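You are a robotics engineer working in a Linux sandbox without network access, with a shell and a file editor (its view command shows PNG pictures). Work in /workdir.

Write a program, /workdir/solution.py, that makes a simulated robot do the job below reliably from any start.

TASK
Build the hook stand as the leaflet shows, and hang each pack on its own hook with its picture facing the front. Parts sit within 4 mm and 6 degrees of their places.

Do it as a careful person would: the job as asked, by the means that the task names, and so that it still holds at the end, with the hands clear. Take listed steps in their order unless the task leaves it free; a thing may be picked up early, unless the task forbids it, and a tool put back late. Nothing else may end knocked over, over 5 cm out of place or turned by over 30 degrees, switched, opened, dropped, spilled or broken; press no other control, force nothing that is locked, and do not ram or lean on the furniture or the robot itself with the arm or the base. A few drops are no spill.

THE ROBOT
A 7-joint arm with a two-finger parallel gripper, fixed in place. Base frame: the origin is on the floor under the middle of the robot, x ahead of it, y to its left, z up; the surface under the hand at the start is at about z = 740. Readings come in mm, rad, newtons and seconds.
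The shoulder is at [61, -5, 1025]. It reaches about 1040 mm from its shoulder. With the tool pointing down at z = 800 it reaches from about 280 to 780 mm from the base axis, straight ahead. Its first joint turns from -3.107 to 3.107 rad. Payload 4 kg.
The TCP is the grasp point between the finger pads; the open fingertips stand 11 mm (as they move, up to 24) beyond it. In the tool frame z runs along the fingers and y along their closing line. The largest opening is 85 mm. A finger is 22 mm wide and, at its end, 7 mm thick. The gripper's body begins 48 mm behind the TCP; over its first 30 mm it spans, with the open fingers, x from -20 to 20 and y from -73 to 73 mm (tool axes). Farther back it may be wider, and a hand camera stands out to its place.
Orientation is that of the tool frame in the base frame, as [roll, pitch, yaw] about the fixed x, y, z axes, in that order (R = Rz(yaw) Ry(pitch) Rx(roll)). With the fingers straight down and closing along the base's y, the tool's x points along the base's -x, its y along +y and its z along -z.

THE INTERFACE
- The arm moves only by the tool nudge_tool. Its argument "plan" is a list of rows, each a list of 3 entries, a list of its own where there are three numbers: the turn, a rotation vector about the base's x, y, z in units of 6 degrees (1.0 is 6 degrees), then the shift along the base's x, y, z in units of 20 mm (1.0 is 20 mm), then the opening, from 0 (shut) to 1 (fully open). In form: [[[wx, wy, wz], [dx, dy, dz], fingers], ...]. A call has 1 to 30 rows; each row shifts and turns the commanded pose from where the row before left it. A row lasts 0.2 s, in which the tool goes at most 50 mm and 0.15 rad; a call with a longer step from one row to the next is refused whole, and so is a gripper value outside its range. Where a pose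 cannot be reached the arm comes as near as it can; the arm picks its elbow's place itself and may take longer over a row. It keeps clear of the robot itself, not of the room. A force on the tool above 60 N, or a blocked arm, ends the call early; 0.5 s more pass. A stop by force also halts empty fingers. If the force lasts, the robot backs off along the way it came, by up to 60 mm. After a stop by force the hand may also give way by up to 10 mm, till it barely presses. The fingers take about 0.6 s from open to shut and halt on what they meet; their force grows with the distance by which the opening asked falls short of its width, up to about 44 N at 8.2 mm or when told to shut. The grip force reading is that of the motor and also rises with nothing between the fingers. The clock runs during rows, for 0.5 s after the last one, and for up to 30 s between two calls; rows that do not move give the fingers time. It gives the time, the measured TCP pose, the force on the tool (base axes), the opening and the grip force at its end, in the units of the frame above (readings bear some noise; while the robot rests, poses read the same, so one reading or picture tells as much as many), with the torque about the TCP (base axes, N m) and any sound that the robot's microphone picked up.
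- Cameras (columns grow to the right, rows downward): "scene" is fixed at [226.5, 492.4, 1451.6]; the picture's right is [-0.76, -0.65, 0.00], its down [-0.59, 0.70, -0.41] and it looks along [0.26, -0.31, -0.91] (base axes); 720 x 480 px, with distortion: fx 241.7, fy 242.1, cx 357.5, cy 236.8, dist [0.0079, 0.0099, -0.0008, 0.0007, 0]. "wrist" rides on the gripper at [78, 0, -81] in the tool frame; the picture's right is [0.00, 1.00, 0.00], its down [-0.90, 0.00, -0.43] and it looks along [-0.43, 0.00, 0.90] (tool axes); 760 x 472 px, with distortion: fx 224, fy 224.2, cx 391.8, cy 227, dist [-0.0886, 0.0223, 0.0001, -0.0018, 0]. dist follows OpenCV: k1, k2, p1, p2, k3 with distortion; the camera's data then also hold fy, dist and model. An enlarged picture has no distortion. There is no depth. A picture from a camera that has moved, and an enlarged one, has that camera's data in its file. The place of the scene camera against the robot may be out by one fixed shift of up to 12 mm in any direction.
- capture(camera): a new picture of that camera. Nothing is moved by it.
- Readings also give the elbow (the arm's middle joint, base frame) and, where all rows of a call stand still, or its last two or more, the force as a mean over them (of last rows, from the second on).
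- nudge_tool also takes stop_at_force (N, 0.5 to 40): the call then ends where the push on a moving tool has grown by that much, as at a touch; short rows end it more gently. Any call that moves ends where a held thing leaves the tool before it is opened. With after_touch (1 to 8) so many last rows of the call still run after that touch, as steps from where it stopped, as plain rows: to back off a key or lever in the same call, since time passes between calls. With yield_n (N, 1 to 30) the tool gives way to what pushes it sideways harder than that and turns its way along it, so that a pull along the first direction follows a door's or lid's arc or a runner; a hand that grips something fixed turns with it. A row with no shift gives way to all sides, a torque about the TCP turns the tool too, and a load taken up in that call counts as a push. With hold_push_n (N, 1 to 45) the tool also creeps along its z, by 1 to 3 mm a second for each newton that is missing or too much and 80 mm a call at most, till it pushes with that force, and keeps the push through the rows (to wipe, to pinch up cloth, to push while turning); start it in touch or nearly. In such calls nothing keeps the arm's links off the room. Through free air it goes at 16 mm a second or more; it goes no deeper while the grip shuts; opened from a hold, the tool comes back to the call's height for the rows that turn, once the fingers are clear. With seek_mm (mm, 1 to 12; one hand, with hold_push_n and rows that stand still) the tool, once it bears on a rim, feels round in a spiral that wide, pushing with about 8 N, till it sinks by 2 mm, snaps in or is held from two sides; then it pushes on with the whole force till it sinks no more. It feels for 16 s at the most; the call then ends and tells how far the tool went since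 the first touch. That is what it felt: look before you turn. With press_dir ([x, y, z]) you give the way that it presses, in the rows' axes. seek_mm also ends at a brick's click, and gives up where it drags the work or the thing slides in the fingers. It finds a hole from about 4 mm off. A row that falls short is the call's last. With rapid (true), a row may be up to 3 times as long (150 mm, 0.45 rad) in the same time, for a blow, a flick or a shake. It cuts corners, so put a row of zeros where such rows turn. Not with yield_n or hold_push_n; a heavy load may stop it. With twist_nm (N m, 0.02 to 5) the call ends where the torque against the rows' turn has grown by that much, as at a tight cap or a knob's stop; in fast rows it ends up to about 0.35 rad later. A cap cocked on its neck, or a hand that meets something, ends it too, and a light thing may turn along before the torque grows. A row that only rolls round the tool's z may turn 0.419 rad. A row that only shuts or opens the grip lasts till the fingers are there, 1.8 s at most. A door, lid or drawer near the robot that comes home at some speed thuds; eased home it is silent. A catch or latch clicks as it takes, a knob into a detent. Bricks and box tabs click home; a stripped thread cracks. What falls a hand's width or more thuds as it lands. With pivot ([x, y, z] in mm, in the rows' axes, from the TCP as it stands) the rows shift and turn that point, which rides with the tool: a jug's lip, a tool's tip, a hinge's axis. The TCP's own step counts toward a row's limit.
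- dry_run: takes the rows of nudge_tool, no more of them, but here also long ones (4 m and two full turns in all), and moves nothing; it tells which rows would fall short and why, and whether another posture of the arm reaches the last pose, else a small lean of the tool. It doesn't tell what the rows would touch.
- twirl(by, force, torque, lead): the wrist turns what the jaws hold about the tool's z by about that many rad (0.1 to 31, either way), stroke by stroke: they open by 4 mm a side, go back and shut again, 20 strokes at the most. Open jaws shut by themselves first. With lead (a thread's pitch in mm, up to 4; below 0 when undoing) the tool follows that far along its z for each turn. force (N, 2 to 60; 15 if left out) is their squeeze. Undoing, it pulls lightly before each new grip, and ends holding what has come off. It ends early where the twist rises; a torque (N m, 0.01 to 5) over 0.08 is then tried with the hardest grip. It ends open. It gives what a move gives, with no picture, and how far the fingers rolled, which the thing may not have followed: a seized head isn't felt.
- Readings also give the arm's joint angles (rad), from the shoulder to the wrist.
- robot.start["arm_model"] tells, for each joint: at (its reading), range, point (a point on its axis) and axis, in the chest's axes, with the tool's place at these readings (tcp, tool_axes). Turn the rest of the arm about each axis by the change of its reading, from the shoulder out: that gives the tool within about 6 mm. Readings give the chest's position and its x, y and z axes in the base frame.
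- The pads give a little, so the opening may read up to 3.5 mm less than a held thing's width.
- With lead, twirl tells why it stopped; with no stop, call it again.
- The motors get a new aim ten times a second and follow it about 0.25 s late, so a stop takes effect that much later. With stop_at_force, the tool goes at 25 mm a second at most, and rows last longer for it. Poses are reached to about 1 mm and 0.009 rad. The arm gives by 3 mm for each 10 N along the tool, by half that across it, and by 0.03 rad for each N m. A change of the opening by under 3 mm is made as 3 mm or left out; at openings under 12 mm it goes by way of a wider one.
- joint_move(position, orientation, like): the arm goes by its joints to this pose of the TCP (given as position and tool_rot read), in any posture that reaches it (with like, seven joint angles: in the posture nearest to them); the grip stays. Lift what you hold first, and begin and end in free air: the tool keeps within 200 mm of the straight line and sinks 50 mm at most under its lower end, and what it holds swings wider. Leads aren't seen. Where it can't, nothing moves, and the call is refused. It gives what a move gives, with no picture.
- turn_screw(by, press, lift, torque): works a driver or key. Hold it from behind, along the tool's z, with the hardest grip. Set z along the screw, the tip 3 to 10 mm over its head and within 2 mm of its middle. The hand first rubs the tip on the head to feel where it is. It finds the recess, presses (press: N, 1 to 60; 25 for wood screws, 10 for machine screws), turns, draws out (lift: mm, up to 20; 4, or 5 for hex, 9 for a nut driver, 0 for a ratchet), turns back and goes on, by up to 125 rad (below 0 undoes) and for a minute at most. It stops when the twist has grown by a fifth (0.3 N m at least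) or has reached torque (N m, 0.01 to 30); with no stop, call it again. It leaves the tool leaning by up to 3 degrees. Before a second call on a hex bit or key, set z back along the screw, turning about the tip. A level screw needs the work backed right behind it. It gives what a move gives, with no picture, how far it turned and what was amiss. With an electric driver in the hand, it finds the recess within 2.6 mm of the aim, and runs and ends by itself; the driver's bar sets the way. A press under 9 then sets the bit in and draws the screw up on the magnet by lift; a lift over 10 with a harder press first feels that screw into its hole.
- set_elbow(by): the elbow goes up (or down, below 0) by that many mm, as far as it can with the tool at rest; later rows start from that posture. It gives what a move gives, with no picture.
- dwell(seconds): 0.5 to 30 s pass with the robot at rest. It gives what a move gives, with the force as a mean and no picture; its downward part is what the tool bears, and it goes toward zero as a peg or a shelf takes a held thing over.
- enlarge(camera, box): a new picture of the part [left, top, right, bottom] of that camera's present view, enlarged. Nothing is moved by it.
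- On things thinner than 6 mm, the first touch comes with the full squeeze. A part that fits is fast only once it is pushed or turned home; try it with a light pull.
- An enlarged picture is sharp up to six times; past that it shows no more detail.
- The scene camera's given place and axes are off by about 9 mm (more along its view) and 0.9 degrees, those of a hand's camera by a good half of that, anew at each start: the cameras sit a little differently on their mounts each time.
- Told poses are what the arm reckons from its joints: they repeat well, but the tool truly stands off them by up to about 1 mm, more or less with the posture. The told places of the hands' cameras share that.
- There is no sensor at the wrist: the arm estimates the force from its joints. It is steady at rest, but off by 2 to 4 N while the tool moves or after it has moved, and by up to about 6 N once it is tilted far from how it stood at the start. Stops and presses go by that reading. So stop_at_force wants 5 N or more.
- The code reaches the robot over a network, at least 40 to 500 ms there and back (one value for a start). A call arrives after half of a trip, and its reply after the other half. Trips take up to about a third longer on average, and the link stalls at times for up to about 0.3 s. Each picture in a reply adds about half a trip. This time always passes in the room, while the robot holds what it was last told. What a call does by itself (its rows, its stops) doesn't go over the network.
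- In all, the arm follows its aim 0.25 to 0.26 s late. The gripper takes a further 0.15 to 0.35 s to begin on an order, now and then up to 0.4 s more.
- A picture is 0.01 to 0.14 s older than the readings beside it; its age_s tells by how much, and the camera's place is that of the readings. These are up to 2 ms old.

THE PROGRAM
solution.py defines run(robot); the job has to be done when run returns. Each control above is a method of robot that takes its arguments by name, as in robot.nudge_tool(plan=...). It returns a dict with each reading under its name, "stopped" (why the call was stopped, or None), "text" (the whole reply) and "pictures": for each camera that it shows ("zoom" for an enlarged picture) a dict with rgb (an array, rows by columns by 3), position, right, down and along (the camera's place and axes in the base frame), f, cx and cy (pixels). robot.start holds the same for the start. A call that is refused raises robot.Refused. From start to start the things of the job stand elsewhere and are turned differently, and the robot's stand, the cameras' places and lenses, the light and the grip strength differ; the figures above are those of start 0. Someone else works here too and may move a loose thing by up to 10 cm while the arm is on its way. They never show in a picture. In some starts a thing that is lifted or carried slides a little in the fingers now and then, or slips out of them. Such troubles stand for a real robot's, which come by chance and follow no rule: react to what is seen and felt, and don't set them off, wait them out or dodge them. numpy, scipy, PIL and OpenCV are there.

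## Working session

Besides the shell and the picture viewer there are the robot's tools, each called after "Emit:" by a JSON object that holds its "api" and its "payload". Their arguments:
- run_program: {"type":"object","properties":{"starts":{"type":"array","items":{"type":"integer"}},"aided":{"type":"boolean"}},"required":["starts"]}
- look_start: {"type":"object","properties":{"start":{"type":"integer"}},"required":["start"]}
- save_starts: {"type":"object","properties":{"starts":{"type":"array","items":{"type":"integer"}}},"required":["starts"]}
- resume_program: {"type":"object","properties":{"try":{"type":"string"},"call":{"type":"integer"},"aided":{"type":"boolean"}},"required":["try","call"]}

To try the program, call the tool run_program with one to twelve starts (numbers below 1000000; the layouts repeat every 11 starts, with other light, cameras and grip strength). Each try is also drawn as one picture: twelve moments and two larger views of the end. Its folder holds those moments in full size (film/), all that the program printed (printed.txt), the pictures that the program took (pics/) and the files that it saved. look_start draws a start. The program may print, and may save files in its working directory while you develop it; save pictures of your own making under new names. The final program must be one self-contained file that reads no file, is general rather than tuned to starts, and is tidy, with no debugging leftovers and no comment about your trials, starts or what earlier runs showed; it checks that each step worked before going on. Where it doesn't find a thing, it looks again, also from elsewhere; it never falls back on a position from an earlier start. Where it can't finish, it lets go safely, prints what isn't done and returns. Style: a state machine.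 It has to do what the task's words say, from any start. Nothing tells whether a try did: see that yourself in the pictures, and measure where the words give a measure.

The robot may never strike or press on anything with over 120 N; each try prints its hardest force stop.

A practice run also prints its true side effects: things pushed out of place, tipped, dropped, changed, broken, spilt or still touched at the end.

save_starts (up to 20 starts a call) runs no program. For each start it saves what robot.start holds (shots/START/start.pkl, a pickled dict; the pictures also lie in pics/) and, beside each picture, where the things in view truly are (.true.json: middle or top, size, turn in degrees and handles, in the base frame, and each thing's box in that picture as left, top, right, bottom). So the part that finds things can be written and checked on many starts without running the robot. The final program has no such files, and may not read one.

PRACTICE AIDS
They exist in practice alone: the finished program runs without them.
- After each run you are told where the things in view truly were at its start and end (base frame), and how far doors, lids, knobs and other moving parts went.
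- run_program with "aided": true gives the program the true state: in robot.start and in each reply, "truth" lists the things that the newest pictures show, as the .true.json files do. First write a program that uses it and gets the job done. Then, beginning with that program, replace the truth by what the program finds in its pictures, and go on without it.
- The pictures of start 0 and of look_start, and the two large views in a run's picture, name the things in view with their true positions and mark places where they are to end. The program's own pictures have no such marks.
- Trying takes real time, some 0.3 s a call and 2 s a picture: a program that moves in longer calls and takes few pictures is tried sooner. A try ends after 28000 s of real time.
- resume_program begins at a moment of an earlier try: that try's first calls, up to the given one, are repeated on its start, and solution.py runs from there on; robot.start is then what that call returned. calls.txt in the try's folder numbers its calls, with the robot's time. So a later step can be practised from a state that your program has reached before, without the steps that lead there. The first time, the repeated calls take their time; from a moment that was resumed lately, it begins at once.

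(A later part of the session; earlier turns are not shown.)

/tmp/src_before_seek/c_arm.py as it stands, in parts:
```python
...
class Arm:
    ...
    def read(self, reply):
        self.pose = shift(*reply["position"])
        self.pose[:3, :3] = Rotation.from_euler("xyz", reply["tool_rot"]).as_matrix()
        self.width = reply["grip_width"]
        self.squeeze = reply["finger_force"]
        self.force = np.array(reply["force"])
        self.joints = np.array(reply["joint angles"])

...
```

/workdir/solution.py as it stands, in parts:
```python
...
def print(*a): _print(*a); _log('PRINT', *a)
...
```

Emit:
{"api": "run_program", "payload": {"starts": [103,102,104], "aided": true}}

```text
start 103: the program ran to its end; ended at 656 s after 306 calls; force stops 0; side effects: none; picture: runs/044_start103/film.png
truly, at the start (base frame, mm): stand foot middle [376.0, 526.0, 761.0], turned -137.0 degrees; square post middle [591.0, 492.0, 823.0], turned -54.0 degrees; square post middle [552.0, 464.0, 823.0], turned -54.0 degrees; crossbar middle [99.0, 615.0, 752.0], turned 145.0 degrees; loop hook middle [503.0, 444.0, 771.0], turned -144.0 degrees; bag clip pack middle [320.0, 768.0, 792.0], turned 21.0 degrees; loop hook middle [456.0, 409.0, 771.0], turned -144.0 degrees; jar label pack middle [295.0, 668.0, 792.0], turned -29.0 degrees; loop hook middle [409.0, 375.0, 771.0], turned -144.0 degrees; drying sachet pack middle [110.0, 719.0, 792.0], turned -44.0 degrees; hook block middle [501.0, 425.0, 762.0], turned -144.0 degrees; sale flash middle [670.0, 288.0, 783.0], turned -45.0 degrees; top rail middle [638.0, 199.0, 751.0], turned -45.0 degrees
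truly, at the end (base frame, mm): stand foot middle [376.0, 526.0, 761.0], turned -137.0 degrees; square post middle [315.0, 423.0, 827.0], turned -47.0 degrees; square post middle [484.0, 578.0, 827.0], turned -47.0 degrees; crossbar middle [400.0, 501.0, 895.0], turned -137.0 degrees; loop hook middle [432.0, 573.0, 887.0], turned -137.0 degrees; bag clip pack middle [431.0, 572.0, 836.0], turned -137.0 degrees; loop hook middle [379.0, 524.0, 887.0], turned -137.0 degrees; jar label pack middle [379.0, 523.0, 836.0], turned -137.0 degrees; loop hook middle [325.0, 474.0, 887.0], turned -137.0 degrees; drying sachet pack middle [322.0, 477.0, 836.0], turned -138.0 degrees
GRIP: the post 2 has left the fingers
CARRY: the post 2 has left the fingers
The stand is complete.

start 102: the program ran to its end; ended at 564 s after 280 calls; force stops 0; side effects: none; picture: runs/044_start102/film.png
truly, at the start (base frame, mm): stand foot middle [460.0, 511.0, 761.0], turned 145.0 degrees; square post middle [673.0, 322.0, 823.0], turned -56.0 degrees; square post middle [633.0, 295.0, 823.0], turned -56.0 degrees; crossbar middle [309.0, 375.0, 752.0], turned -41.0 degrees; loop hook middle [582.0, 277.0, 771.0], turned -146.0 degrees; bag clip pack middle [202.0, 590.0, 792.0], turned -68.0 degrees; loop hook middle [534.0, 245.0, 771.0], turned -146.0 degrees; jar label pack middle [279.0, 615.0, 792.0], turned -25.0 degrees; loop hook middle [486.0, 213.0, 771.0], turned -146.0 degrees; drying sachet pack middle [266.0, 523.0, 792.0], turned -61.0 degrees; hook block middle [579.0, 259.0, 762.0], turned -146.0 degrees
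truly, at the end (base frame, mm): stand foot middle [451.0, 498.0, 761.0], turned 145.0 degrees; square post middle [338.0, 536.0, 827.0], turned -125.0 degrees; square post middle [525.0, 403.0, 827.0], turned -125.0 degrees; crossbar middle [431.0, 470.0, 895.0], turned -35.0 degrees; loop hook middle [450.0, 495.0, 887.0], turned 145.0 degrees; bag clip pack middle [511.0, 456.0, 836.0], turned 145.0 degrees; loop hook middle [390.0, 537.0, 887.0], turned 145.0 degrees; jar label pack middle [452.0, 497.0, 836.0], turned 145.0 degrees; loop hook middle [508.0, 454.0, 887.0], turned 145.0 degrees; drying sachet pack middle [393.0, 538.0, 836.0], turned 144.0 degrees
The stand is complete.

start 104: the program ran to its end; ended at 601 s after 294 calls; force stops 0; side effects: none; picture: runs/044_start104/film.png
truly, at the start (base frame, mm): stand foot middle [337.0, 555.0, 761.0], turned -58.0 degrees; square post middle [483.0, 409.0, 823.0], turned -22.0 degrees; square post middle [465.0, 365.0, 823.0], turned -22.0 degrees; crossbar middle [177.0, 436.0, 752.0], turned -48.0 degrees; loop hook middle [433.0, 322.0, 771.0], turned -112.0 degrees; bag clip pack middle [155.0, 566.0, 792.0], turned -17.0 degrees; loop hook middle [411.0, 268.0, 771.0], turned -112.0 degrees; jar label pack middle [181.0, 690.0, 792.0], turned 116.0 degrees; loop hook middle [389.0, 214.0, 771.0], turned -112.0 degrees; drying sachet pack middle [78.0, 634.0, 792.0], turned -18.0 degrees; hook block middle [441.0, 305.0, 762.0], turned -112.0 degrees; leaflet middle [539.0, 649.0, 873.0], turned -48.0 degrees
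truly, at the end (base frame, mm): stand foot middle [337.0, 555.0, 761.0], turned -58.0 degrees; square post middle [306.0, 671.0, 827.0], turned 32.0 degrees; square post middle [427.0, 476.0, 827.0], turned 32.0 degrees; crossbar middle [366.0, 573.0, 895.0], turned 122.0 degrees; loop hook middle [302.0, 619.0, 887.0], turned -58.0 degrees; bag clip pack middle [302.0, 617.0, 836.0], turned -58.0 degrees; loop hook middle [340.0, 558.0, 887.0], turned -58.0 degrees; jar label pack middle [341.0, 557.0, 836.0], turned -58.0 degrees; loop hook middle [378.0, 496.0, 887.0], turned -58.0 degrees; drying sachet pack middle [377.0, 496.0, 836.0], turned -58.0 degrees
truly, parts that move: yellow mailer right inner wall turns from 90 (shut) to 0 (open) degrees: 0 at the start, 0 to 0 on the way, 0 at the end
CARRY: the purple pack has left the fingers
The stand is complete.
```

```bash
cd /workdir; python3 dev/brief.py 044 | grep -v cpu | cut -c1-190; for s in 102 103 104; do echo == $s; awk '/^GRIP .*pack/{p=1} /^CARRY/{p=0} p' runs/044_start$s/log.txt | grep -E '^GRIP|#' | awk '{ if ($1=="GRIP") printf "\n%s ", $2; else { for(i=1;i<=NF;i++) if ($i ~ /^[wf][0-9]/) printf "%s ", $i; printf "| " } }'; echo; done
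```

```text
===== 044_start102
[CHOOSE blue pack]  plan green pack slot None lean 0 cost 0.0 w46 open 68/68 spot [294.9 638.1 740. ] up [0. 0. 1.]
[PARK] PRINT The stand is complete.
END ba(-73,-0,96 y0 t1) cr(0,34,155 y0 t3) dr(70,1,96 y-1 t1) ja(-1,0,96 y0 t1) lo(-1,3,147 y0 t5) lo(-72,3,147 y0 t5) lo(72,3,147 y0 t5) sq(-115,35,87 y0 t0) sq(114,34,87 y0 t0)
===== 044_start103
[GRIP post 2]  #40 t84 nudge n7 g14 p[590.1 491.7 929.4] F[ 0.2 -0.2 -1.4] w0.0 f23.7 dq0.30 e25 stopped in row 5: the held thing left the tool
[GRIP post 2] PRINT GRIP: the post 2 has left the fingers
[SEEK post 2]  seek14 post 2 spot [582.9 485.9 800. ] n3 r0.88 at [591.6 492.8 822.8] tilt 0 [([591.0, 493.0, 823.0], 0)]
[CARRY post 2]  #68 t160 nudge n16 gNone p[570.1 459.8 998.2] F[ 1.5 0.8 -3. ] w0.0 f23.8 dq0.29 e36 stopped in row 4: the held thing left the tool
[CARRY post 2] PRINT CARRY: the post 2 has left the fingers
[SEEK post 2]  seek18 post 2 spot [583.1 486.5 800. ] n3 r0.87 at [590.9 492.2 823.2] tilt 0 [([591.0, 492.0, 823.0], 0)]
[INSERT hook 1]  m73 hook 1 r0.81 v260 f910 d[ 1.4 -0.2 -7.8] [ 0.2 3.1 -0.2] err[-0.2 -1.1 -2.2] tilt 2.9/3 yaw -137/-138
[CHOOSE purple pack]  plan blue pack slot None lean 30 cost 30.0 w46 open 68/68 spot [248.4 653.4 740. ] up [0. 0. 1.]
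[INSERT blue pack]  m112 blue pack r0.76 v166 f674 d[ 0. -0.2 -0.6] [ 0.3 -0. -0. ] err[-1.2 1.6 -3.2] tilt 0.5/1 yaw -137/-137
[REVIEW purple pack]  m116 green pack r0.83 v388 f693 d[0.2 7.4 1.2] [1.8 0.1 0.3] err[ 0.3 -0.7 0.4] tilt 1.8/1 yaw -137/-137
[REVIEW purple pack]  m117 blue pack r0.90 v392 f698 d[0.4 5.3 0.5] [0.9 0. 0.2] err[ 0.4 -0.1 -0.2] tilt 0.9/1 yaw -137/-137
[PARK] PRINT The stand is complete.
END ba(-72,4,96 y0 t1) cr(-1,35,155 y0 t3) dr(73,-1,96 y-1 t1) ja(-0,4,96 y0 t1) lo(-1,4,147 y0 t5) lo(-73,4,147 y0 t5) lo(73,3,147 y0 t5) sq(-114,36,87 y0 t0) sq(115,34,87 y0 t0)
===== 044_start104
[INSERT blue pack]  m81 blue pack r0.95 v153 f611 d[ 0.4 -0.8 -2. ] [ 1.1 -0.2 0. ] err[-3.7 -1.7 -4. ] tilt 1.1/1 yaw -58/-58
[CARRY purple pack]  #205 t399 nudge n21 gNone p[153. 603.1 952. ] F[-0.2 -2.4 1.2] w41.6 f0.1 dq0.36 e58 stopped in row 6: the held thing left the tool
[CARRY purple pack] PRINT CARRY: the purple pack has left the fingers
[SEEK purple pack]  seek87 purple pack spot [210.7 657.5 748. ] n3 r0.93 at [200.9 657. 751.4] tilt 89 [([201.0, 657.0, 752.0], 89)]
[CHOOSE hook 3]  plan purple pack slot None lean 90 cost 120.0 w46 open 68/68 spot [ 94.9 624.6 750.9] up [ 0. -1. 0.]
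[GRIP purple pack]  #258 t532 nudge n11 g10 p[126.4 554.2 771.4] F[-0.2 -1.6 1.9] w68.2 f0.0 dq1.28 e24 
[GRIP purple pack]  #259 t534 nudge n2 gNone p[126.4 554.1 771.3] F[-0.1 -1.7 1.9] w45.5 f6.8 dq1.28 e24 
[GRIP purple pack]  #260 t535 nudge n2 gNone p[126.4 554.1 771.3] F[-0.2 -1.6 1.9] w48.3 f0.1 dq1.28 e24 
[GRIP purple pack]  #261 t537 nudge n2 gNone p[126.3 554. 771.6] F[-0.2 -2.5 2.6] w45.1 f14.5 dq1.29 e22 
[REVIEW purple pack]  m106 purple pack r0.86 v410 f691 d[-0.9 5.7 2. ] [2. 0.3 0.1] err[-0.4 -0.1 1.2] tilt 2.1/1 yaw -58/-58
[REVIEW purple pack]  m107 green pack r0.83 v452 f690 d[0.8 6.8 1.8] [ 2. 0. -0.2] err[-0.7 -0.6 1. ] tilt 2.0/1 yaw -58/-58
[REVIEW purple pack]  m108 blue pack r0.85 v391 f695 d[1.1 6.1 1.5] [ 1.9 0.1 -0.3] err[ 0.1 -0.1 0.8] tilt 1.9/1 yaw -58/-58
[PARK] PRINT The stand is complete.
END ba(-71,3,96 y0 t1) cr(0,34,155 y0 t3) dr(71,3,96 y0 t1) ja(0,4,96 y0 t1) lo(-1,4,147 y0 t5) lo(-73,4,147 y0 t5) lo(72,4,147 y0 t5) sq(-115,35,87 y0 t0) sq(115,34,87 y0 t0)
== 102

purple w68.3 f0.1 | w68.3 f0.1 | w45.6 f4.9 | w48.5 f0.0 | w45.2 f12.7 | w45.2 f12.5 | 
blue w68.3 f0.1 | w68.3 f0.0 | w45.6 f4.9 | w48.5 f0.1 | w45.2 f12.5 | w45.2 f12.2 | 
green w68.9 f0.0 | w68.9 f0.0 | w45.6 f6.2 | w47.9 f0.1 | w45.6 f9.5 | w45.6 f9.4 | 
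green w68.0 f0.2 | w68.0 f0.1 | w45.6 f5.8 | w48.5 f0.1 | w45.6 f10.4 | w45.6 f10.1 | 
== 103

green w68.0 f0.2 | w68.0 f0.1 | w45.6 f5.7 | w48.0 f0.2 | w45.2 f13.8 | w45.2 f13.9 | 
purple w68.4 f0.1 | w68.4 f0.1 | w45.6 f6.0 | w48.4 f0.1 | w45.2 f11.6 | w45.2 f10.9 | 
blue w68.0 f0.0 | w68.0 f0.1 | w45.6 f6.3 | w48.0 f0.0 | w45.6 f11.9 | w45.6 f11.3 | 
blue w67.7 f0.1 | w67.7 f0.1 | w45.6 f6.8 | w48.0 f0.0 | w45.2 f10.8 | w45.2 f11.1 | 
== 104

green w67.9 f0.1 | w67.9 f0.0 | w45.5 f7.4 | w47.9 f0.1 | w45.1 f14.3 | w45.1 f14.2 | 
blue w68.2 f0.0 | w68.2 f0.1 | w45.5 f7.6 | w47.9 f0.0 | w45.1 f14.4 | w45.1 f13.5 | 
purple w68.2 f0.1 | w68.2 f0.1 | w45.5 f7.2 | w47.9 f0.0 | w45.1 f14.3 | w45.1 f14.3 | 
purple w68.2 f0.1 | w68.2 f0.0 | w45.5 f6.3 | w47.9 f0.1 | w45.1 f14.9 | w45.1 f14.8 | 
purple w68.2 f0.0 | w68.2 f0.0 | w45.5 f6.8 | w48.3 f0.1 | w45.1 f14.5 | w45.1 f14.1 | 
```

```bash
cd /workdir && cat src/*.py > solution.py && python3 -m py_compile solution.py && cp solution.py dev/cand_045.py && rm -rf dev/src_045 && cp -r src dev/src_045 && awk 'length>100' solution.py && python3 - <<'E'
import ast,re,collections
s=open('solution.py').read(); t=ast.parse(s)
words=collections.Counter(re.findall(r'[A-Za-z_][A-Za-z_0-9]*',s))
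names=set()
for n in ast.walk(t):
    if isinstance(n,(ast.FunctionDef,ast.ClassDef)): names.add(n.name)
    elif isinstance(n,ast.Name) and isinstance(n.ctx,ast.Store): names.add(n.id)
    elif isinstance(n,ast.Attribute) and isinstance(n.ctx,ast.Store): names.add(n.attr)
    elif isinstance(n,ast.alias): names.add((n.asname or n.name).split('.')[0])
    elif isinstance(n,ast.arg): names.add(n.arg)
print([n for n in sorted(names) if words[n]<2])
print(re.findall(r'.*(?:open\(|pickle|truth|imwrite|trial|earlier run|debug).*',s))
print(len(s.splitlines()))
E
```

```text
['approach', 'calibrate', 'find_foot', 'insert', 'park', 'release', 'review', 'seek', 'set_foot', 'straighten', 'survey', 'verify']
[]
2554
```

Emit:
{"api": "run_program", "payload": {"starts": [110,111,112,113,114,115,116,117,118,119,120]}}

```text
start 110: the program ran to its end; ended at 493 s after 235 calls; force stops 0; side effects: none; picture: runs/045_start110/film.png
truly, at the start (base frame, mm): stand foot middle [270.0, 477.0, 761.0], turned -41.0 degrees; square post middle [457.0, 374.0, 823.0], turned -27.0 degrees; square post middle [435.0, 331.0, 823.0], turned -27.0 degrees; crossbar middle [169.0, 376.0, 752.0], turned -66.0 degrees; loop hook middle [399.0, 291.0, 771.0], turned -117.0 degrees; bag clip pack middle [57.0, 543.0, 792.0], turned -35.0 degrees; loop hook middle [373.0, 239.0, 771.0], turned -117.0 degrees; jar label pack middle [194.0, 655.0, 792.0], turned -50.0 degrees; loop hook middle [347.0, 188.0, 771.0], turned -117.0 degrees; drying sachet pack middle [68.0, 605.0, 792.0], turned -51.0 degrees; sale flash middle [599.0, 146.0, 783.0], turned -45.0 degrees; top rail middle [567.0, 58.0, 751.0], turned -45.0 degrees; sign stem middle [670.0,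 76.0, 781.0], turned 135.0 degrees; sign frame middle [680.0, 171.0, 799.0], turned -45.0 degrees; fitting block middle [652.0, 143.0, 749.0], turned -45.0 degrees; hook block middle [406.0, 274.0, 762.0], turned -117.0 degrees
truly, at the end (base frame, mm): stand foot middle [270.0, 477.0, 761.0], turned -41.0 degrees; square post middle [380.0, 428.0, 827.0], turned 49.0 degrees; square post middle [206.0, 578.0, 827.0], turned 49.0 degrees; crossbar middle [292.0, 503.0, 895.0], turned 139.0 degrees; loop hook middle [327.0, 433.0, 887.0], turned -41.0 degrees; bag clip pack middle [217.0, 525.0, 836.0], turned -40.0 degrees; loop hook middle [272.0, 480.0, 887.0], turned -41.0 degrees; jar label pack middle [272.0, 480.0, 836.0], turned -40.0 degrees; loop hook middle [217.0, 527.0, 887.0], turned -41.0 degrees; drying sachet pack middle [326.0, 432.0, 836.0], turned -41.0 degrees
truly, parts that move: yellow mailer right inner wall turns from 90 (shut) to 0 (open) degrees: 0 at the start, 0 to 0 on the way, 0 at the end
The stand is complete.

start 111: the program ran to its end; ended at 610 s after 263 calls; force stops 0; side effects: none; picture: runs/045_start111/film.png
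truly, at the start (base frame, mm): stand foot middle [428.0, 554.0, 761.0], turned -35.0 degrees; square post middle [680.0, 372.0, 823.0], turned -66.0 degrees; square post middle [636.0, 353.0, 823.0], turned -66.0 degrees; crossbar middle [275.0, 406.0, 752.0], turned -30.0 degrees; loop hook middle [583.0, 344.0, 771.0], turned -156.0 degrees; bag clip pack middle [213.0, 645.0, 792.0], turned -24.0 degrees; loop hook middle [530.0, 321.0, 771.0], turned -156.0 degrees; jar label pack middle [322.0, 719.0, 792.0], turned -73.0 degrees; loop hook middle [477.0, 298.0, 771.0], turned -156.0 degrees; drying sachet pack middle [174.0, 572.0, 792.0], turned -63.0 degrees; sale flash middle [705.0, 182.0, 783.0], turned -45.0 degrees; top rail middle [673.0, 93.0, 751.0], turned -45.0 degrees; hook block middle [577.0, 327.0, 762.0], turned -156.0 degrees; sign stem middle [776.0, 111.0, 781.0], turned 135.0 degrees; fitting block middle [758.0, 178.0, 749.0], turned -45.0 degrees; sign frame middle [786.0, 206.0, 799.0], turned -45.0 degrees
truly, at the end (base frame, mm): stand foot middle [398.0, 516.0, 761.0], turned -35.0 degrees; square post middle [512.0, 478.0, 827.0], turned -35.0 degrees; square post middle [323.0, 610.0, 827.0], turned 55.0 degrees; crossbar middle [417.0, 544.0, 895.0], turned 145.0 degrees; loop hook middle [340.0, 560.0, 887.0], turned -35.0 degrees; bag clip pack middle [342.0, 559.0, 836.0], turned -35.0 degrees; loop hook middle [458.0, 477.0, 887.0], turned -35.0 degrees; jar label pack middle [399.0, 518.0, 836.0], turned -35.0 degrees; loop hook middle [399.0, 519.0, 887.0], turned -35.0 degrees; drying sachet pack middle [458.0, 476.0, 836.0], turned -35.0 degrees
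The stand is complete.

start 112: the program ran to its end; ended at 779 s after 307 calls; force stops 0; side effects: none; picture: runs/045_start112/film.png
truly, at the start (base frame, mm): stand foot middle [411.0, 487.0, 761.0], turned -42.0 degrees; square post middle [691.0, 392.0, 823.0], turned -44.0 degrees; square post middle [657.0, 357.0, 823.0], turned -44.0 degrees; crossbar middle [244.0, 417.0, 752.0], turned -46.0 degrees; loop hook middle [612.0, 329.0, 771.0], turned -134.0 degrees; bag clip pack middle [252.0, 619.0, 792.0], turned 140.0 degrees; loop hook middle [572.0, 287.0, 771.0], turned -134.0 degrees; jar label pack middle [324.0, 668.0, 792.0], turned -47.0 degrees; loop hook middle [532.0, 245.0, 771.0], turned -134.0 degrees; drying sachet pack middle [231.0, 571.0, 792.0], turned -57.0 degrees; hook block middle [613.0, 311.0, 762.0], turned -134.0 degrees; sale flash middle [740.0, 146.0, 783.0], turned -45.0 degrees; top rail middle [709.0, 58.0, 751.0], turned -45.0 degrees
truly, at the end (base frame, mm): stand foot middle [411.0, 487.0, 761.0], turned -42.0 degrees; square post middle [519.0, 437.0, 827.0], turned -41.0 degrees; square post middle [347.0, 589.0, 827.0], turned 49.0 degrees; crossbar middle [433.0, 512.0, 895.0], turned 139.0 degrees; loop hook middle [466.0, 442.0, 887.0], turned -41.0 degrees; bag clip pack middle [358.0, 538.0, 836.0], turned -41.0 degrees; loop hook middle [358.0, 538.0, 887.0], turned -41.0 degrees; jar label pack middle [412.0, 488.0, 836.0], turned -42.0 degrees; loop hook middle [412.0, 490.0, 887.0], turned -41.0 degrees; drying sachet pack middle [467.0, 442.0, 836.0], turned -41.0 degrees
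truly, parts that move: yellow mailer right inner wall turns from 90 (shut) to 0 (open) degrees: 0 at the start, 0 to 0 on the way, 0 at the end; yellow mailer right wall top turns from 90 (shut) to 0 (open) degrees: 0 at the start, 0 to 0 on the way, 0 at the end; yellow mailer right back ear turns from 90 (shut) to 0 (open) degrees: 0 at the start, 0 to 0 on the way, 0 at the end; yellow mailer right lid wing turns from 90 (shut) to 0 (open) degrees: 0 at the start, 0 to 0 on the way, 0 at the end
CARRY: the post 2 has left the fingers
GRIP: the hook 1 has left the fingers
The stand is complete.

start 113: the program ran to its end; ended at 551 s after 279 calls; force stops 0; side effects: none; picture: runs/045_start113/film.png
truly, at the start (base frame, mm): stand foot middle [460.0, 511.0, 761.0], turned 145.0 degrees; square post middle [673.0, 322.0, 823.0], turned -56.0 degrees; square post middle [633.0, 295.0, 823.0], turned -56.0 degrees; crossbar middle [309.0, 375.0, 752.0], turned -41.0 degrees; loop hook middle [582.0, 277.0, 771.0], turned -146.0 degrees; bag clip pack middle [202.0, 590.0, 792.0], turned -68.0 degrees; loop hook middle [534.0, 245.0, 771.0], turned -146.0 degrees; jar label pack middle [279.0, 615.0, 792.0], turned -25.0 degrees; loop hook middle [486.0, 213.0, 771.0], turned -146.0 degrees; drying sachet pack middle [266.0, 523.0, 792.0], turned -61.0 degrees; hook block middle [579.0, 259.0, 762.0], turned -146.0 degrees
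truly, at the end (base frame, mm): stand foot middle [450.0, 499.0, 761.0], turned 144.0 degrees; square post middle [336.0, 537.0, 827.0], turned -126.0 degrees; square post middle [523.0, 404.0, 827.0], turned -126.0 degrees; crossbar middle [430.0, 471.0, 895.0], turned -35.0 degrees; loop hook middle [507.0, 454.0, 887.0], turned 145.0 degrees; bag clip pack middle [508.0, 458.0, 836.0], turned 144.0 degrees; loop hook middle [448.0, 496.0, 887.0], turned 145.0 degrees; jar label pack middle [450.0, 499.0, 836.0], turned 145.0 degrees; loop hook middle [390.0, 538.0, 887.0], turned 145.0 degrees; drying sachet pack middle [391.0, 540.0, 836.0], turned 145.0 degrees
truly, parts that move: yellow mailer right inner wall turns from 90 (shut) to 0 (open) degrees: 0 at the start, 0 to 0 on the way, 0 at the end; yellow mailer right wall top turns from 90 (shut) to 0 (open) degrees: 0 at the start, 0 to 0 on the way, 0 at the end; yellow mailer right back ear turns from 90 (shut) to 0 (open) degrees: 0 at the start, 0 to 0 on the way, 0 at the end; yellow mailer right lid wing turns from 90 (shut) to 0 (open) degrees: 0 at the start, 0 to 0 on the way, 0 at the end; yellow mailer right outer wall turns from 90 (shut) to 0 (open) degrees: 0 at the start, 0 to 0 on the way, 0 at the end
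The stand is complete.

start 114: the program ran to its end; ended at 580 s after 287 calls; force stops 0; side effects: none; picture: runs/045_start114/film.png
truly, at the start (base frame, mm): stand foot middle [376.0, 526.0, 761.0], turned -137.0 degrees; square post middle [591.0, 492.0, 823.0], turned -54.0 degrees; square post middle [552.0, 464.0, 823.0], turned -54.0 degrees; crossbar middle [99.0, 615.0, 752.0], turned 145.0 degrees; loop hook middle [503.0, 444.0, 771.0], turned -144.0 degrees; bag clip pack middle [320.0, 768.0, 792.0], turned 21.0 degrees; loop hook middle [456.0, 409.0, 771.0], turned -144.0 degrees; jar label pack middle [295.0, 668.0, 792.0], turned -29.0 degrees; loop hook middle [409.0, 375.0, 771.0], turned -144.0 degrees; drying sachet pack middle [110.0, 719.0, 792.0], turned -44.0 degrees
truly, at the end (base frame, mm): stand foot middle [376.0, 526.0, 761.0], turned -137.0 degrees; square post middle [314.0, 422.0, 827.0], turned -47.0 degrees; square post middle [484.0, 578.0, 827.0], turned -47.0 degrees; crossbar middle [399.0, 500.0, 895.0], turned -137.0 degrees; loop hook middle [431.0, 572.0, 887.0], turned -137.0 degrees; bag clip pack middle [432.0, 572.0, 836.0], turned -137.0 degrees; loop hook middle [325.0, 474.0, 887.0], turned -137.0 degrees; jar label pack middle [377.0, 525.0, 836.0], turned -138.0 degrees; loop hook middle [378.0, 523.0, 887.0], turned -137.0 degrees; drying sachet pack middle [322.0, 479.0, 836.0], turned -137.0 degrees
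truly, parts that move: yellow mailer right inner wall turns from 90 (shut) to 0 (open) degrees: 0 at the start, 0 to 0 on the way, 0 at the end; yellow mailer right wall top turns from 90 (shut) to 0 (open) degrees: 0 at the start, 0 to 0 on the way, 0 at the end; yellow mailer right back ear turns from 90 (shut) to 0 (open) degrees: 0 at the start, 0 to 0 on the way, 0 at the end; yellow mailer right outer wall turns from 90 (shut) to 0 (open) degrees: 0 at the start, 0 to 0 on the way, 0 at the end; yellow mailer right lid wing turns from 90 (shut) to 0 (open) degrees: 0 at the start, 0 to 0 on the way, 0 at the end
VERIFY: the green pack is not as it was put
The stand is complete.

start 115: the program ran to its end; ended at 490 s after 233 calls; force stops 0; side effects: none; picture: runs/045_start115/film.png
truly, at the start (base frame, mm): stand foot middle [337.0, 555.0, 761.0], turned -58.0 degrees; square post middle [483.0, 409.0, 823.0], turned -22.0 degrees; square post middle [465.0, 365.0, 823.0], turned -22.0 degrees; crossbar middle [177.0, 436.0, 752.0], turned -48.0 degrees; loop hook middle [433.0, 322.0, 771.0], turned -112.0 degrees; bag clip pack middle [155.0, 566.0, 792.0], turned -17.0 degrees; loop hook middle [411.0, 268.0, 771.0], turned -112.0 degrees; jar label pack middle [181.0, 690.0, 792.0], turned 116.0 degrees; loop hook middle [389.0, 214.0, 771.0], turned -112.0 degrees; drying sachet pack middle [78.0, 634.0, 792.0], turned -18.0 degrees; hook block middle [441.0, 305.0, 762.0], turned -112.0 degrees; leaflet middle [539.0, 649.0, 873.0], turned -48.0 degrees; sale flash middle [634.0, 182.0, 783.0], turned -45.0 degrees; sign frame middle [716.0, 206.0, 799.0], turned -45.0 degrees; top rail middle [602.0, 93.0, 751.0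], turned -45.0 degrees; fitting block middle [687.0, 178.0, 749.0], turned -45.0 degrees
truly, at the end (base frame, mm): stand foot middle [337.0, 555.0, 761.0], turned -58.0 degrees; square post middle [306.0, 671.0, 827.0], turned 32.0 degrees; square post middle [427.0, 476.0, 827.0], turned 32.0 degrees; crossbar middle [366.0, 573.0, 895.0], turned 122.0 degrees; loop hook middle [302.0, 618.0, 887.0], turned -58.0 degrees; bag clip pack middle [302.0, 619.0, 836.0], turned -58.0 degrees; loop hook middle [340.0, 558.0, 887.0], turned -58.0 degrees; jar label pack middle [340.0, 557.0, 836.0], turned -58.0 degrees; loop hook middle [378.0, 496.0, 887.0], turned -58.0 degrees; drying sachet pack middle [377.0, 495.0, 836.0], turned -58.0 degrees
The stand is complete.

start 116: the program ran to its end; ended at 534 s after 232 calls; force stops 0; side effects: none; picture: runs/045_start116/film.png
truly, at the start (base frame, mm): stand foot middle [434.0, 487.0, 761.0], turned -58.0 degrees; square post middle [633.0, 326.0, 823.0], turned -59.0 degrees; square post middle [592.0, 301.0, 823.0], turned -59.0 degrees; crossbar middle [197.0, 435.0, 752.0], turned -30.0 degrees; loop hook middle [540.0, 286.0, 771.0], turned -149.0 degrees; bag clip pack middle [238.0, 580.0, 792.0], turned 52.0 degrees; loop hook middle [491.0, 256.0, 771.0], turned -149.0 degrees; jar label pack middle [316.0, 626.0, 792.0], turned -90.0 degrees; loop hook middle [441.0, 226.0, 771.0], turned -149.0 degrees; drying sachet pack middle [189.0, 640.0, 792.0], turned -32.0 degrees; hook block middle [537.0, 267.0, 762.0], turned -149.0 degrees
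truly, at the end (base frame, mm): stand foot middle [434.0, 487.0, 761.0], turned -58.0 degrees; square post middle [403.0, 603.0, 827.0], turned 32.0 degrees; square post middle [524.0, 407.0, 827.0], turned 32.0 degrees; crossbar middle [463.0, 505.0, 895.0], turned 122.0 degrees; loop hook middle [399.0, 550.0, 887.0], turned -58.0 degrees; bag clip pack middle [397.0, 548.0, 836.0], turned -58.0 degrees; loop hook middle [474.0, 428.0, 887.0], turned -58.0 degrees; jar label pack middle [434.0, 487.0, 836.0], turned -58.0 degrees; loop hook middle [436.0, 490.0, 887.0], turned -58.0 degrees; drying sachet pack middle [475.0, 428.0, 836.0], turned -58.0 degrees
truly, parts that move: yellow mailer right inner wall turns from 90 (shut) to 0 (open) degrees: 0 at the start, 0 to 0 on the way, 0 at the end; yellow mailer right lid wing turns from 90 (shut) to 0 (open) degrees: 0 at the start, 0 to 0 on the way, 0 at the end; yellow mailer right back ear turns from 90 (shut) to 0 (open) degrees: 0 at the start, 0 to 0 on the way, 0 at the end; yellow mailer right outer wall turns from 90 (shut) to 0 (open) degrees: 0 at the start, 0 to 0 on the way, 0 at the end; yellow mailer right wall top turns from 90 (shut) to 0 (open) degrees: 0 at the start, 0 to 0 on the way, 0 at the end
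The stand is complete.

start 117: the program ran to its end; ended at 576 s after 282 calls; force stops 0; side effects: none; picture: runs/045_start117/film.png
truly, at the start (base frame, mm): stand foot middle [395.0, 550.0, 761.0], turned 160.0 degrees; square post middle [621.0, 385.0, 823.0], turned -44.0 degrees; square post middle [587.0, 351.0, 823.0], turned -44.0 degrees; crossbar middle [322.0, 426.0, 752.0], turned -43.0 degrees; loop hook middle [541.0, 323.0, 771.0], turned -134.0 degrees; bag clip pack middle [199.0, 650.0, 792.0], turned -75.0 degrees; loop hook middle [501.0, 282.0, 771.0], turned -134.0 degrees; jar label pack middle [237.0, 712.0, 792.0], turned -56.0 degrees; loop hook middle [460.0, 240.0, 771.0], turned -134.0 degrees; drying sachet pack middle [159.0, 528.0, 792.0], turned -34.0 degrees; hook block middle [542.0, 305.0, 762.0], turned -134.0 degrees; leaflet middle [545.0, 716.0, 873.0], turned -46.0 degrees; sale flash middle [705.0, 182.0, 783.0], turned -45.0 degrees
truly, at the end (base frame, mm): stand foot middle [382.0, 535.0, 761.0], turned 159.0 degrees; square post middle [262.0, 544.0, 827.0], turned -111.0 degrees; square post middle [477.0, 462.0, 827.0], turned -111.0 degrees; crossbar middle [369.0, 503.0, 895.0], turned -21.0 degrees; loop hook middle [313.0, 558.0, 887.0], turned 159.0 degrees; bag clip pack middle [449.0, 510.0, 836.0], turned 160.0 degrees; loop hook middle [448.0, 506.0, 887.0], turned 159.0 degrees; jar label pack middle [381.0, 535.0, 836.0], turned 159.0 degrees; loop hook middle [381.0, 532.0, 887.0], turned 159.0 degrees; drying sachet pack middle [314.0, 560.0, 836.0], turned 159.0 degrees
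truly, parts that move: yellow mailer right inner wall turns from 90 (shut) to 0 (open) degrees: 0 at the start, 0 to 0 on the way, 0 at the end; yellow mailer right back ear turns from 90 (shut) to 0 (open) degrees: 0 at the start, 0 to 0 on the way, 0 at the end; yellow mailer right lid wing turns from 90 (shut) to 0 (open) degrees: 0 at the start, 0 to 0 on the way, 0 at the end; yellow mailer right outer wall turns from 90 (shut) to 0 (open) degrees: 0 at the start, 0 to 0 on the way, 0 at the end
The stand is complete.

start 118: the program ran to its end; ended at 850 s after 333 calls; force stops 0; side effects: none; picture: runs/045_start118/film.png
truly, at the start (base frame, mm): stand foot middle [297.0, 571.0, 761.0], turned 138.0 degrees; square post middle [558.0, 448.0, 823.0], turned -53.0 degrees; square post middle [520.0, 419.0, 823.0], turned -53.0 degrees; crossbar middle [143.0, 537.0, 752.0], turned 140.0 degrees; loop hook middle [471.0, 398.0, 771.0], turned -143.0 degrees; bag clip pack middle [139.0, 727.0, 792.0], turned -30.0 degrees; loop hook middle [424.0, 363.0, 771.0], turned -143.0 degrees; jar label pack middle [186.0, 759.0, 792.0], turned -134.0 degrees; loop hook middle [378.0, 329.0, 771.0], turned -143.0 degrees; drying sachet pack middle [101.0, 686.0, 792.0], turned -64.0 degrees; top rail middle [602.0, 164.0, 751.0], turned -45.0 degrees; sale flash middle [634.0, 252.0, 783.0], turned -45.0 degrees; sign stem middle [705.0, 182.0, 781.0], turned 135.0 degrees
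truly, at the end (base frame, mm): stand foot middle [297.0, 571.0, 761.0], turned 138.0 degrees; square post middle [188.0, 622.0, 827.0], turned 48.0 degrees; square post middle [360.0, 469.0, 827.0], turned -132.0 degrees; crossbar middle [274.0, 546.0, 895.0], turned 138.0 degrees; loop hook middle [241.0, 616.0, 887.0], turned 138.0 degrees; bag clip pack middle [352.0, 523.0, 836.0], turned 139.0 degrees; loop hook middle [295.0, 568.0, 887.0], turned 138.0 degrees; jar label pack middle [297.0, 571.0, 836.0], turned 138.0 degrees; loop hook middle [348.0, 521.0, 887.0], turned 138.0 degrees; drying sachet pack middle [240.0, 616.0, 836.0], turned 138.0 degrees
truly, parts that move: yellow mailer right lid wing turns from 90 (shut) to 0 (open) degrees: 0 at the start, 0 to 0 on the way, 0 at the end; yellow mailer right inner wall turns from 90 (shut) to 0 (open) degrees: 0 at the start, 0 to 0 on the way, 0 at the end; yellow mailer right wall top turns from 90 (shut) to 0 (open) degrees: 0 at the start, 0 to 0 on the way, 0 at the end; yellow mailer right outer wall turns from 90 (shut) to 0 (open) degrees: 0 at the start, 0 to 0 on the way, 0 at the end
CARRY: the post 2 has left the fingers
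GRIP: the hook 3 has left the fingers
CARRY: the hook 3 has left the fingers
The stand is complete.

start 119: the program ran to its end; ended at 1236 s after 443 calls; force stops 0; side effects: none; picture: runs/045_start119/film.png
truly, at the start (base frame, mm): stand foot middle [349.0, 614.0, 761.0], turned -45.0 degrees; square post middle [556.0, 491.0, 823.0], turned -26.0 degrees; square post middle [534.0, 448.0, 823.0], turned -26.0 degrees; crossbar middle [286.0, 463.0, 752.0], turned -72.0 degrees; loop hook middle [499.0, 407.0, 771.0], turned -116.0 degrees; bag clip pack middle [177.0, 695.0, 792.0], turned -95.0 degrees; loop hook middle [473.0, 355.0, 771.0], turned -116.0 degrees; jar label pack middle [184.0, 799.0, 792.0], turned -41.0 degrees; loop hook middle [448.0, 303.0, 771.0], turned -116.0 degrees; drying sachet pack middle [161.0, 598.0, 792.0], turned -128.0 degrees; snack box middle [-66.0, 790.0, 750.0], turned 48.0 degrees
truly, at the end (base frame, mm): stand foot middle [358.0, 576.0, 761.0], turned -44.0 degrees; square post middle [300.0, 681.0, 827.0], turned -44.0 degrees; square post middle [464.0, 520.0, 827.0], turned 46.0 degrees; crossbar middle [381.0, 600.0, 895.0], turned 136.0 degrees; loop hook middle [309.0, 628.0, 887.0], turned -44.0 degrees; bag clip pack middle [304.0, 625.0, 836.0], turned -44.0 degrees; loop hook middle [360.0, 578.0, 887.0], turned -44.0 degrees; jar label pack middle [359.0, 577.0, 836.0], turned -44.0 degrees; loop hook middle [412.0, 528.0, 887.0], turned -44.0 degrees; drying sachet pack middle [411.0, 527.0, 836.0], turned -44.0 degrees
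truly, parts that move: yellow mailer right lid wing turns from 90 (shut) to 0 (open) degrees: 0 at the start, 0 to 0 on the way, 0 at the end; yellow mailer right back ear turns from 90 (shut) to 0 (open) degrees: 0 at the start, 0 to 0 on the way, 0 at the end; yellow mailer right inner wall turns from 90 (shut) to 0 (open) degrees: 0 at the start, 0 to 0 on the way, 0 at the end; yellow mailer right wall top turns from 90 (shut) to 0 (open) degrees: 0 at the start, 0 to 0 on the way, 0 at the end
CARRY: the purple pack has left the fingers
CARRY: the purple pack has left the fingers
GRIP: the purple pack has left the fingers
The stand is complete.

start 120: the program ran to its end; ended at 505 s after 234 calls; force stops 0; side effects: none; picture: runs/045_start120/film.png
truly, at the start (base frame, mm): stand foot middle [324.0, 491.0, 761.0], turned -42.0 degrees; square post middle [550.0, 316.0, 823.0], turned -44.0 degrees; square post middle [517.0, 282.0, 823.0], turned -44.0 degrees; crossbar middle [205.0, 389.0, 752.0], turned 151.0 degrees; loop hook middle [471.0, 253.0, 771.0], turned -134.0 degrees; bag clip pack middle [141.0, 578.0, 792.0], turned -10.0 degrees; loop hook middle [431.0, 211.0, 771.0], turned -134.0 degrees; jar label pack middle [210.0, 637.0, 792.0], turned 71.0 degrees; loop hook middle [391.0, 169.0, 771.0], turned -134.0 degrees; drying sachet pack middle [67.0, 570.0, 792.0], turned 112.0 degrees; sale flash middle [634.0, 111.0, 783.0], turned -45.0 degrees; top rail middle [602.0, 23.0, 751.0], turned -45.0 degrees; sign stem middle [705.0, 40.0, 781.0], turned 135.0 degrees; sign frame middle [716.0, 136.0, 799.0], turned -45.0 degrees; fitting block middle [687.0, 107.0, 749.0], turned -45.0 degrees; hook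 block middle [473.0, 235.0, 762.0], turned -134.0 degrees
truly, at the end (base frame, mm): stand foot middle [324.0, 491.0, 761.0], turned -42.0 degrees; square post middle [433.0, 441.0, 827.0], turned 48.0 degrees; square post middle [261.0, 593.0, 827.0], turned 48.0 degrees; crossbar middle [347.0, 517.0, 895.0], turned -42.0 degrees; loop hook middle [380.0, 447.0, 887.0], turned -42.0 degrees; bag clip pack middle [272.0, 541.0, 836.0], turned -41.0 degrees; loop hook middle [326.0, 494.0, 887.0], turned -42.0 degrees; jar label pack middle [326.0, 494.0, 836.0], turned -42.0 degrees; loop hook middle [272.0, 542.0, 887.0], turned -42.0 degrees; drying sachet pack middle [379.0, 444.0, 836.0], turned -41.0 degrees
The stand is complete.
```

```bash
cd /workdir && cmp solution.py dev/cand_045.py && echo "solution.py is the tried file" && ls runs/045_start114 && python3 - <<'E'
import math
# true end poses (x, y, z, yaw) as reported by run_program: foot, posts, bar, hooks, packs (blue, green, purple)
R={
110:[(270,477,761,-41),[(380,428,827,49),(206,578,827,49)],(292,503,895,139),[(327,433,887,-41),(272,480,887,-41),(217,527,887,-41)],[(217,525,836,-40),(272,480,836,-40),(326,432,836,-41)]],
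111:[(398,516,761,-35),[(512,478,827,-35),(323,610,827,55)],(417,544,895,145),[(340,560,887,-35),(458,477,887,-35),(399,519,887,-35)],[(342,559,836,-35),(399,518,836,-35),(458,476,836,-35)]],
112:[(411,487,761,-42),[(519,437,827,-41),(347,589,827,49)],(433,512,895,139),[(466,442,887,-41),(358,538,887,-41),(412,490,887,-41)],[(358,538,836,-41),(412,488,836,-42),(467,442,836,-41)]],
113:[(450,499,761,144),[(336,537,827,-126),(523,404,827,-126)],(430,471,895,-35),[(507,454,887,145),(448,496,887,145),(390,538,887,145)],[(508,458,836,144),(450,499,836,145),(391,540,836,145)]],
114:[(376,526,761,-137),[(314,422,827,-47),(484,578,827,-47)],(399,500,895,-137),[(431,572,887,-137),(325,474,887,-137),(378,523,887,-137)],[(432,572,836,-137),(377,525,836,-138),(322,479,836,-137)]],
115:[(337,555,761,-58),[(306,671,827,32),(427,476,827,32)],(366,573,895,122),[(302,618,887,-58),(340,558,887,-58),(378,496,887,-58)],[(302,619,836,-58),(340,557,836,-58),(377,495,836,-58)]],
116:[(434,487,761,-58),[(403,603,827,32),(524,407,827,32)],(463,505,895,122),[(399,550,887,-58),(474,428,887,-58),(436,490,887,-58)],[(397,548,836,-58),(434,487,836,-58),(475,428,836,-58)]],
117:[(382,535,761,159),[(262,544,827,-111),(477,462,827,-111)],(369,503,895,-21),[(313,558,887,159),(448,506,887,159),(381,532,887,159)],[(449,510,836,160),(381,535,836,159),(314,560,836,159)]],
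118:[(297,571,761,138),[(188,622,827,48),(360,469,827,-132)],(274,546,895,138),[(241,616,887,138),(295,568,887,138),(348,521,887,138)],[(352,523,836,139),(297,571,836,138),(240,616,836,138)]],
119:[(358,576,761,-44),[(300,681,827,-44),(464,520,827,46)],(381,600,895,136),[(309,628,887,-44),(360,578,887,-44),(412,528,887,-44)],[(304,625,836,-44),(359,577,836,-44),(411,527,836,-44)]],
120:[(324,491,761,-42),[(433,441,827,48),(261,593,827,48)],(347,517,895,-42),[(380,447,887,-42),(326,494,887,-42),(272,542,887,-42)],[(272,541,836,-41),(326,494,836,-42),(379,444,836,-41)]]}
for s,(f,posts,bar,hooks,packs) in R.items():
    a=math.radians(f[3])
    def loc(t,m):
        dx,dy=t[0]-f[0],t[1]-f[1]
        return (round(dx*math.cos(a)+dy*math.sin(a),1),round(-dx*math.sin(a)+dy*math.cos(a),1),t[2],(t[3]-f[3]+m/2)%m-m/2)
    P=sorted(loc(t,90) for t in posts);B=loc(bar,180);H=sorted(loc(t,360) for t in hooks);K=[loc(t,360) for t in packs]
    ep=max(math.dist(p[:3],(x,35,827)) for p,x in zip(P,(-115,115))); eb=math.dist(B[:3],(0,35,895))
    eh=max(math.dist(p[:3],(x,4,887)) for p,x in zip(H,(-72,0,72)))
    print(s,f'posts {ep:.1f} bar {eb:.1f} hooks {eh:.1f} worst turn {max(abs(t[3]) for t in P+[B]+H+K):.0f} packs',[k[:2] for k in K])
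E
```

```text
solution.py is the tried file
calls.txt
film
film.png
pics
printed.txt
solution.py
110 posts 0.9 bar 1.0 hooks 1.3 worst turn 1 packs [(-71.5, 1.5), (-0.5, 3.6), (71.8, 2.8)]
111 posts 1.1 bar 1.3 hooks 1.6 worst turn 0 packs [(-70.5, 3.1), (-0.3, 2.2), (72.1, 1.6)]
112 posts 2.2 bar 1.7 hooks 2.2 worst turn 1 packs [(-73.5, 2.4), (0.1, 1.4), (71.7, 4.0)]
113 posts 1.4 bar 0.7 hooks 1.3 worst turn 1 packs [(-71.0, -0.9), (0.0, 0.0), (71.8, 1.5)]
114 posts 1.8 bar 0.9 hooks 1.1 worst turn 1 packs [(-72.3, 4.5), (-0.0, 1.4), (71.5, -2.5)]
115 posts 0.6 bar 0.9 hooks 1.0 worst turn 0 packs [(-72.8, 4.2), (-0.1, 3.6), (72.1, 2.1)]
116 posts 1.2 bar 0.9 hooks 1.7 worst turn 0 packs [(-71.3, 0.9), (0.0, 0.0), (71.8, 3.5)]
117 posts 0.9 bar 0.9 hooks 1.0 worst turn 1 packs [(-71.5, -0.7), (0.9, 0.4), (72.4, 1.0)]
118 posts 1.4 bar 1.1 hooks 1.2 worst turn 1 packs [(-73.0, -1.1), (0.0, 0.0), (72.5, 4.7)]
119 posts 1.6 bar 1.8 hooks 1.2 worst turn 0 packs [(-72.9, -2.3), (0.0, 1.4), (72.2, 1.6)]
120 posts 1.4 bar 0.4 hooks 1.2 worst turn 1 packs [(-72.1, 2.4), (-0.5, 3.6), (72.3, 1.9)]
```

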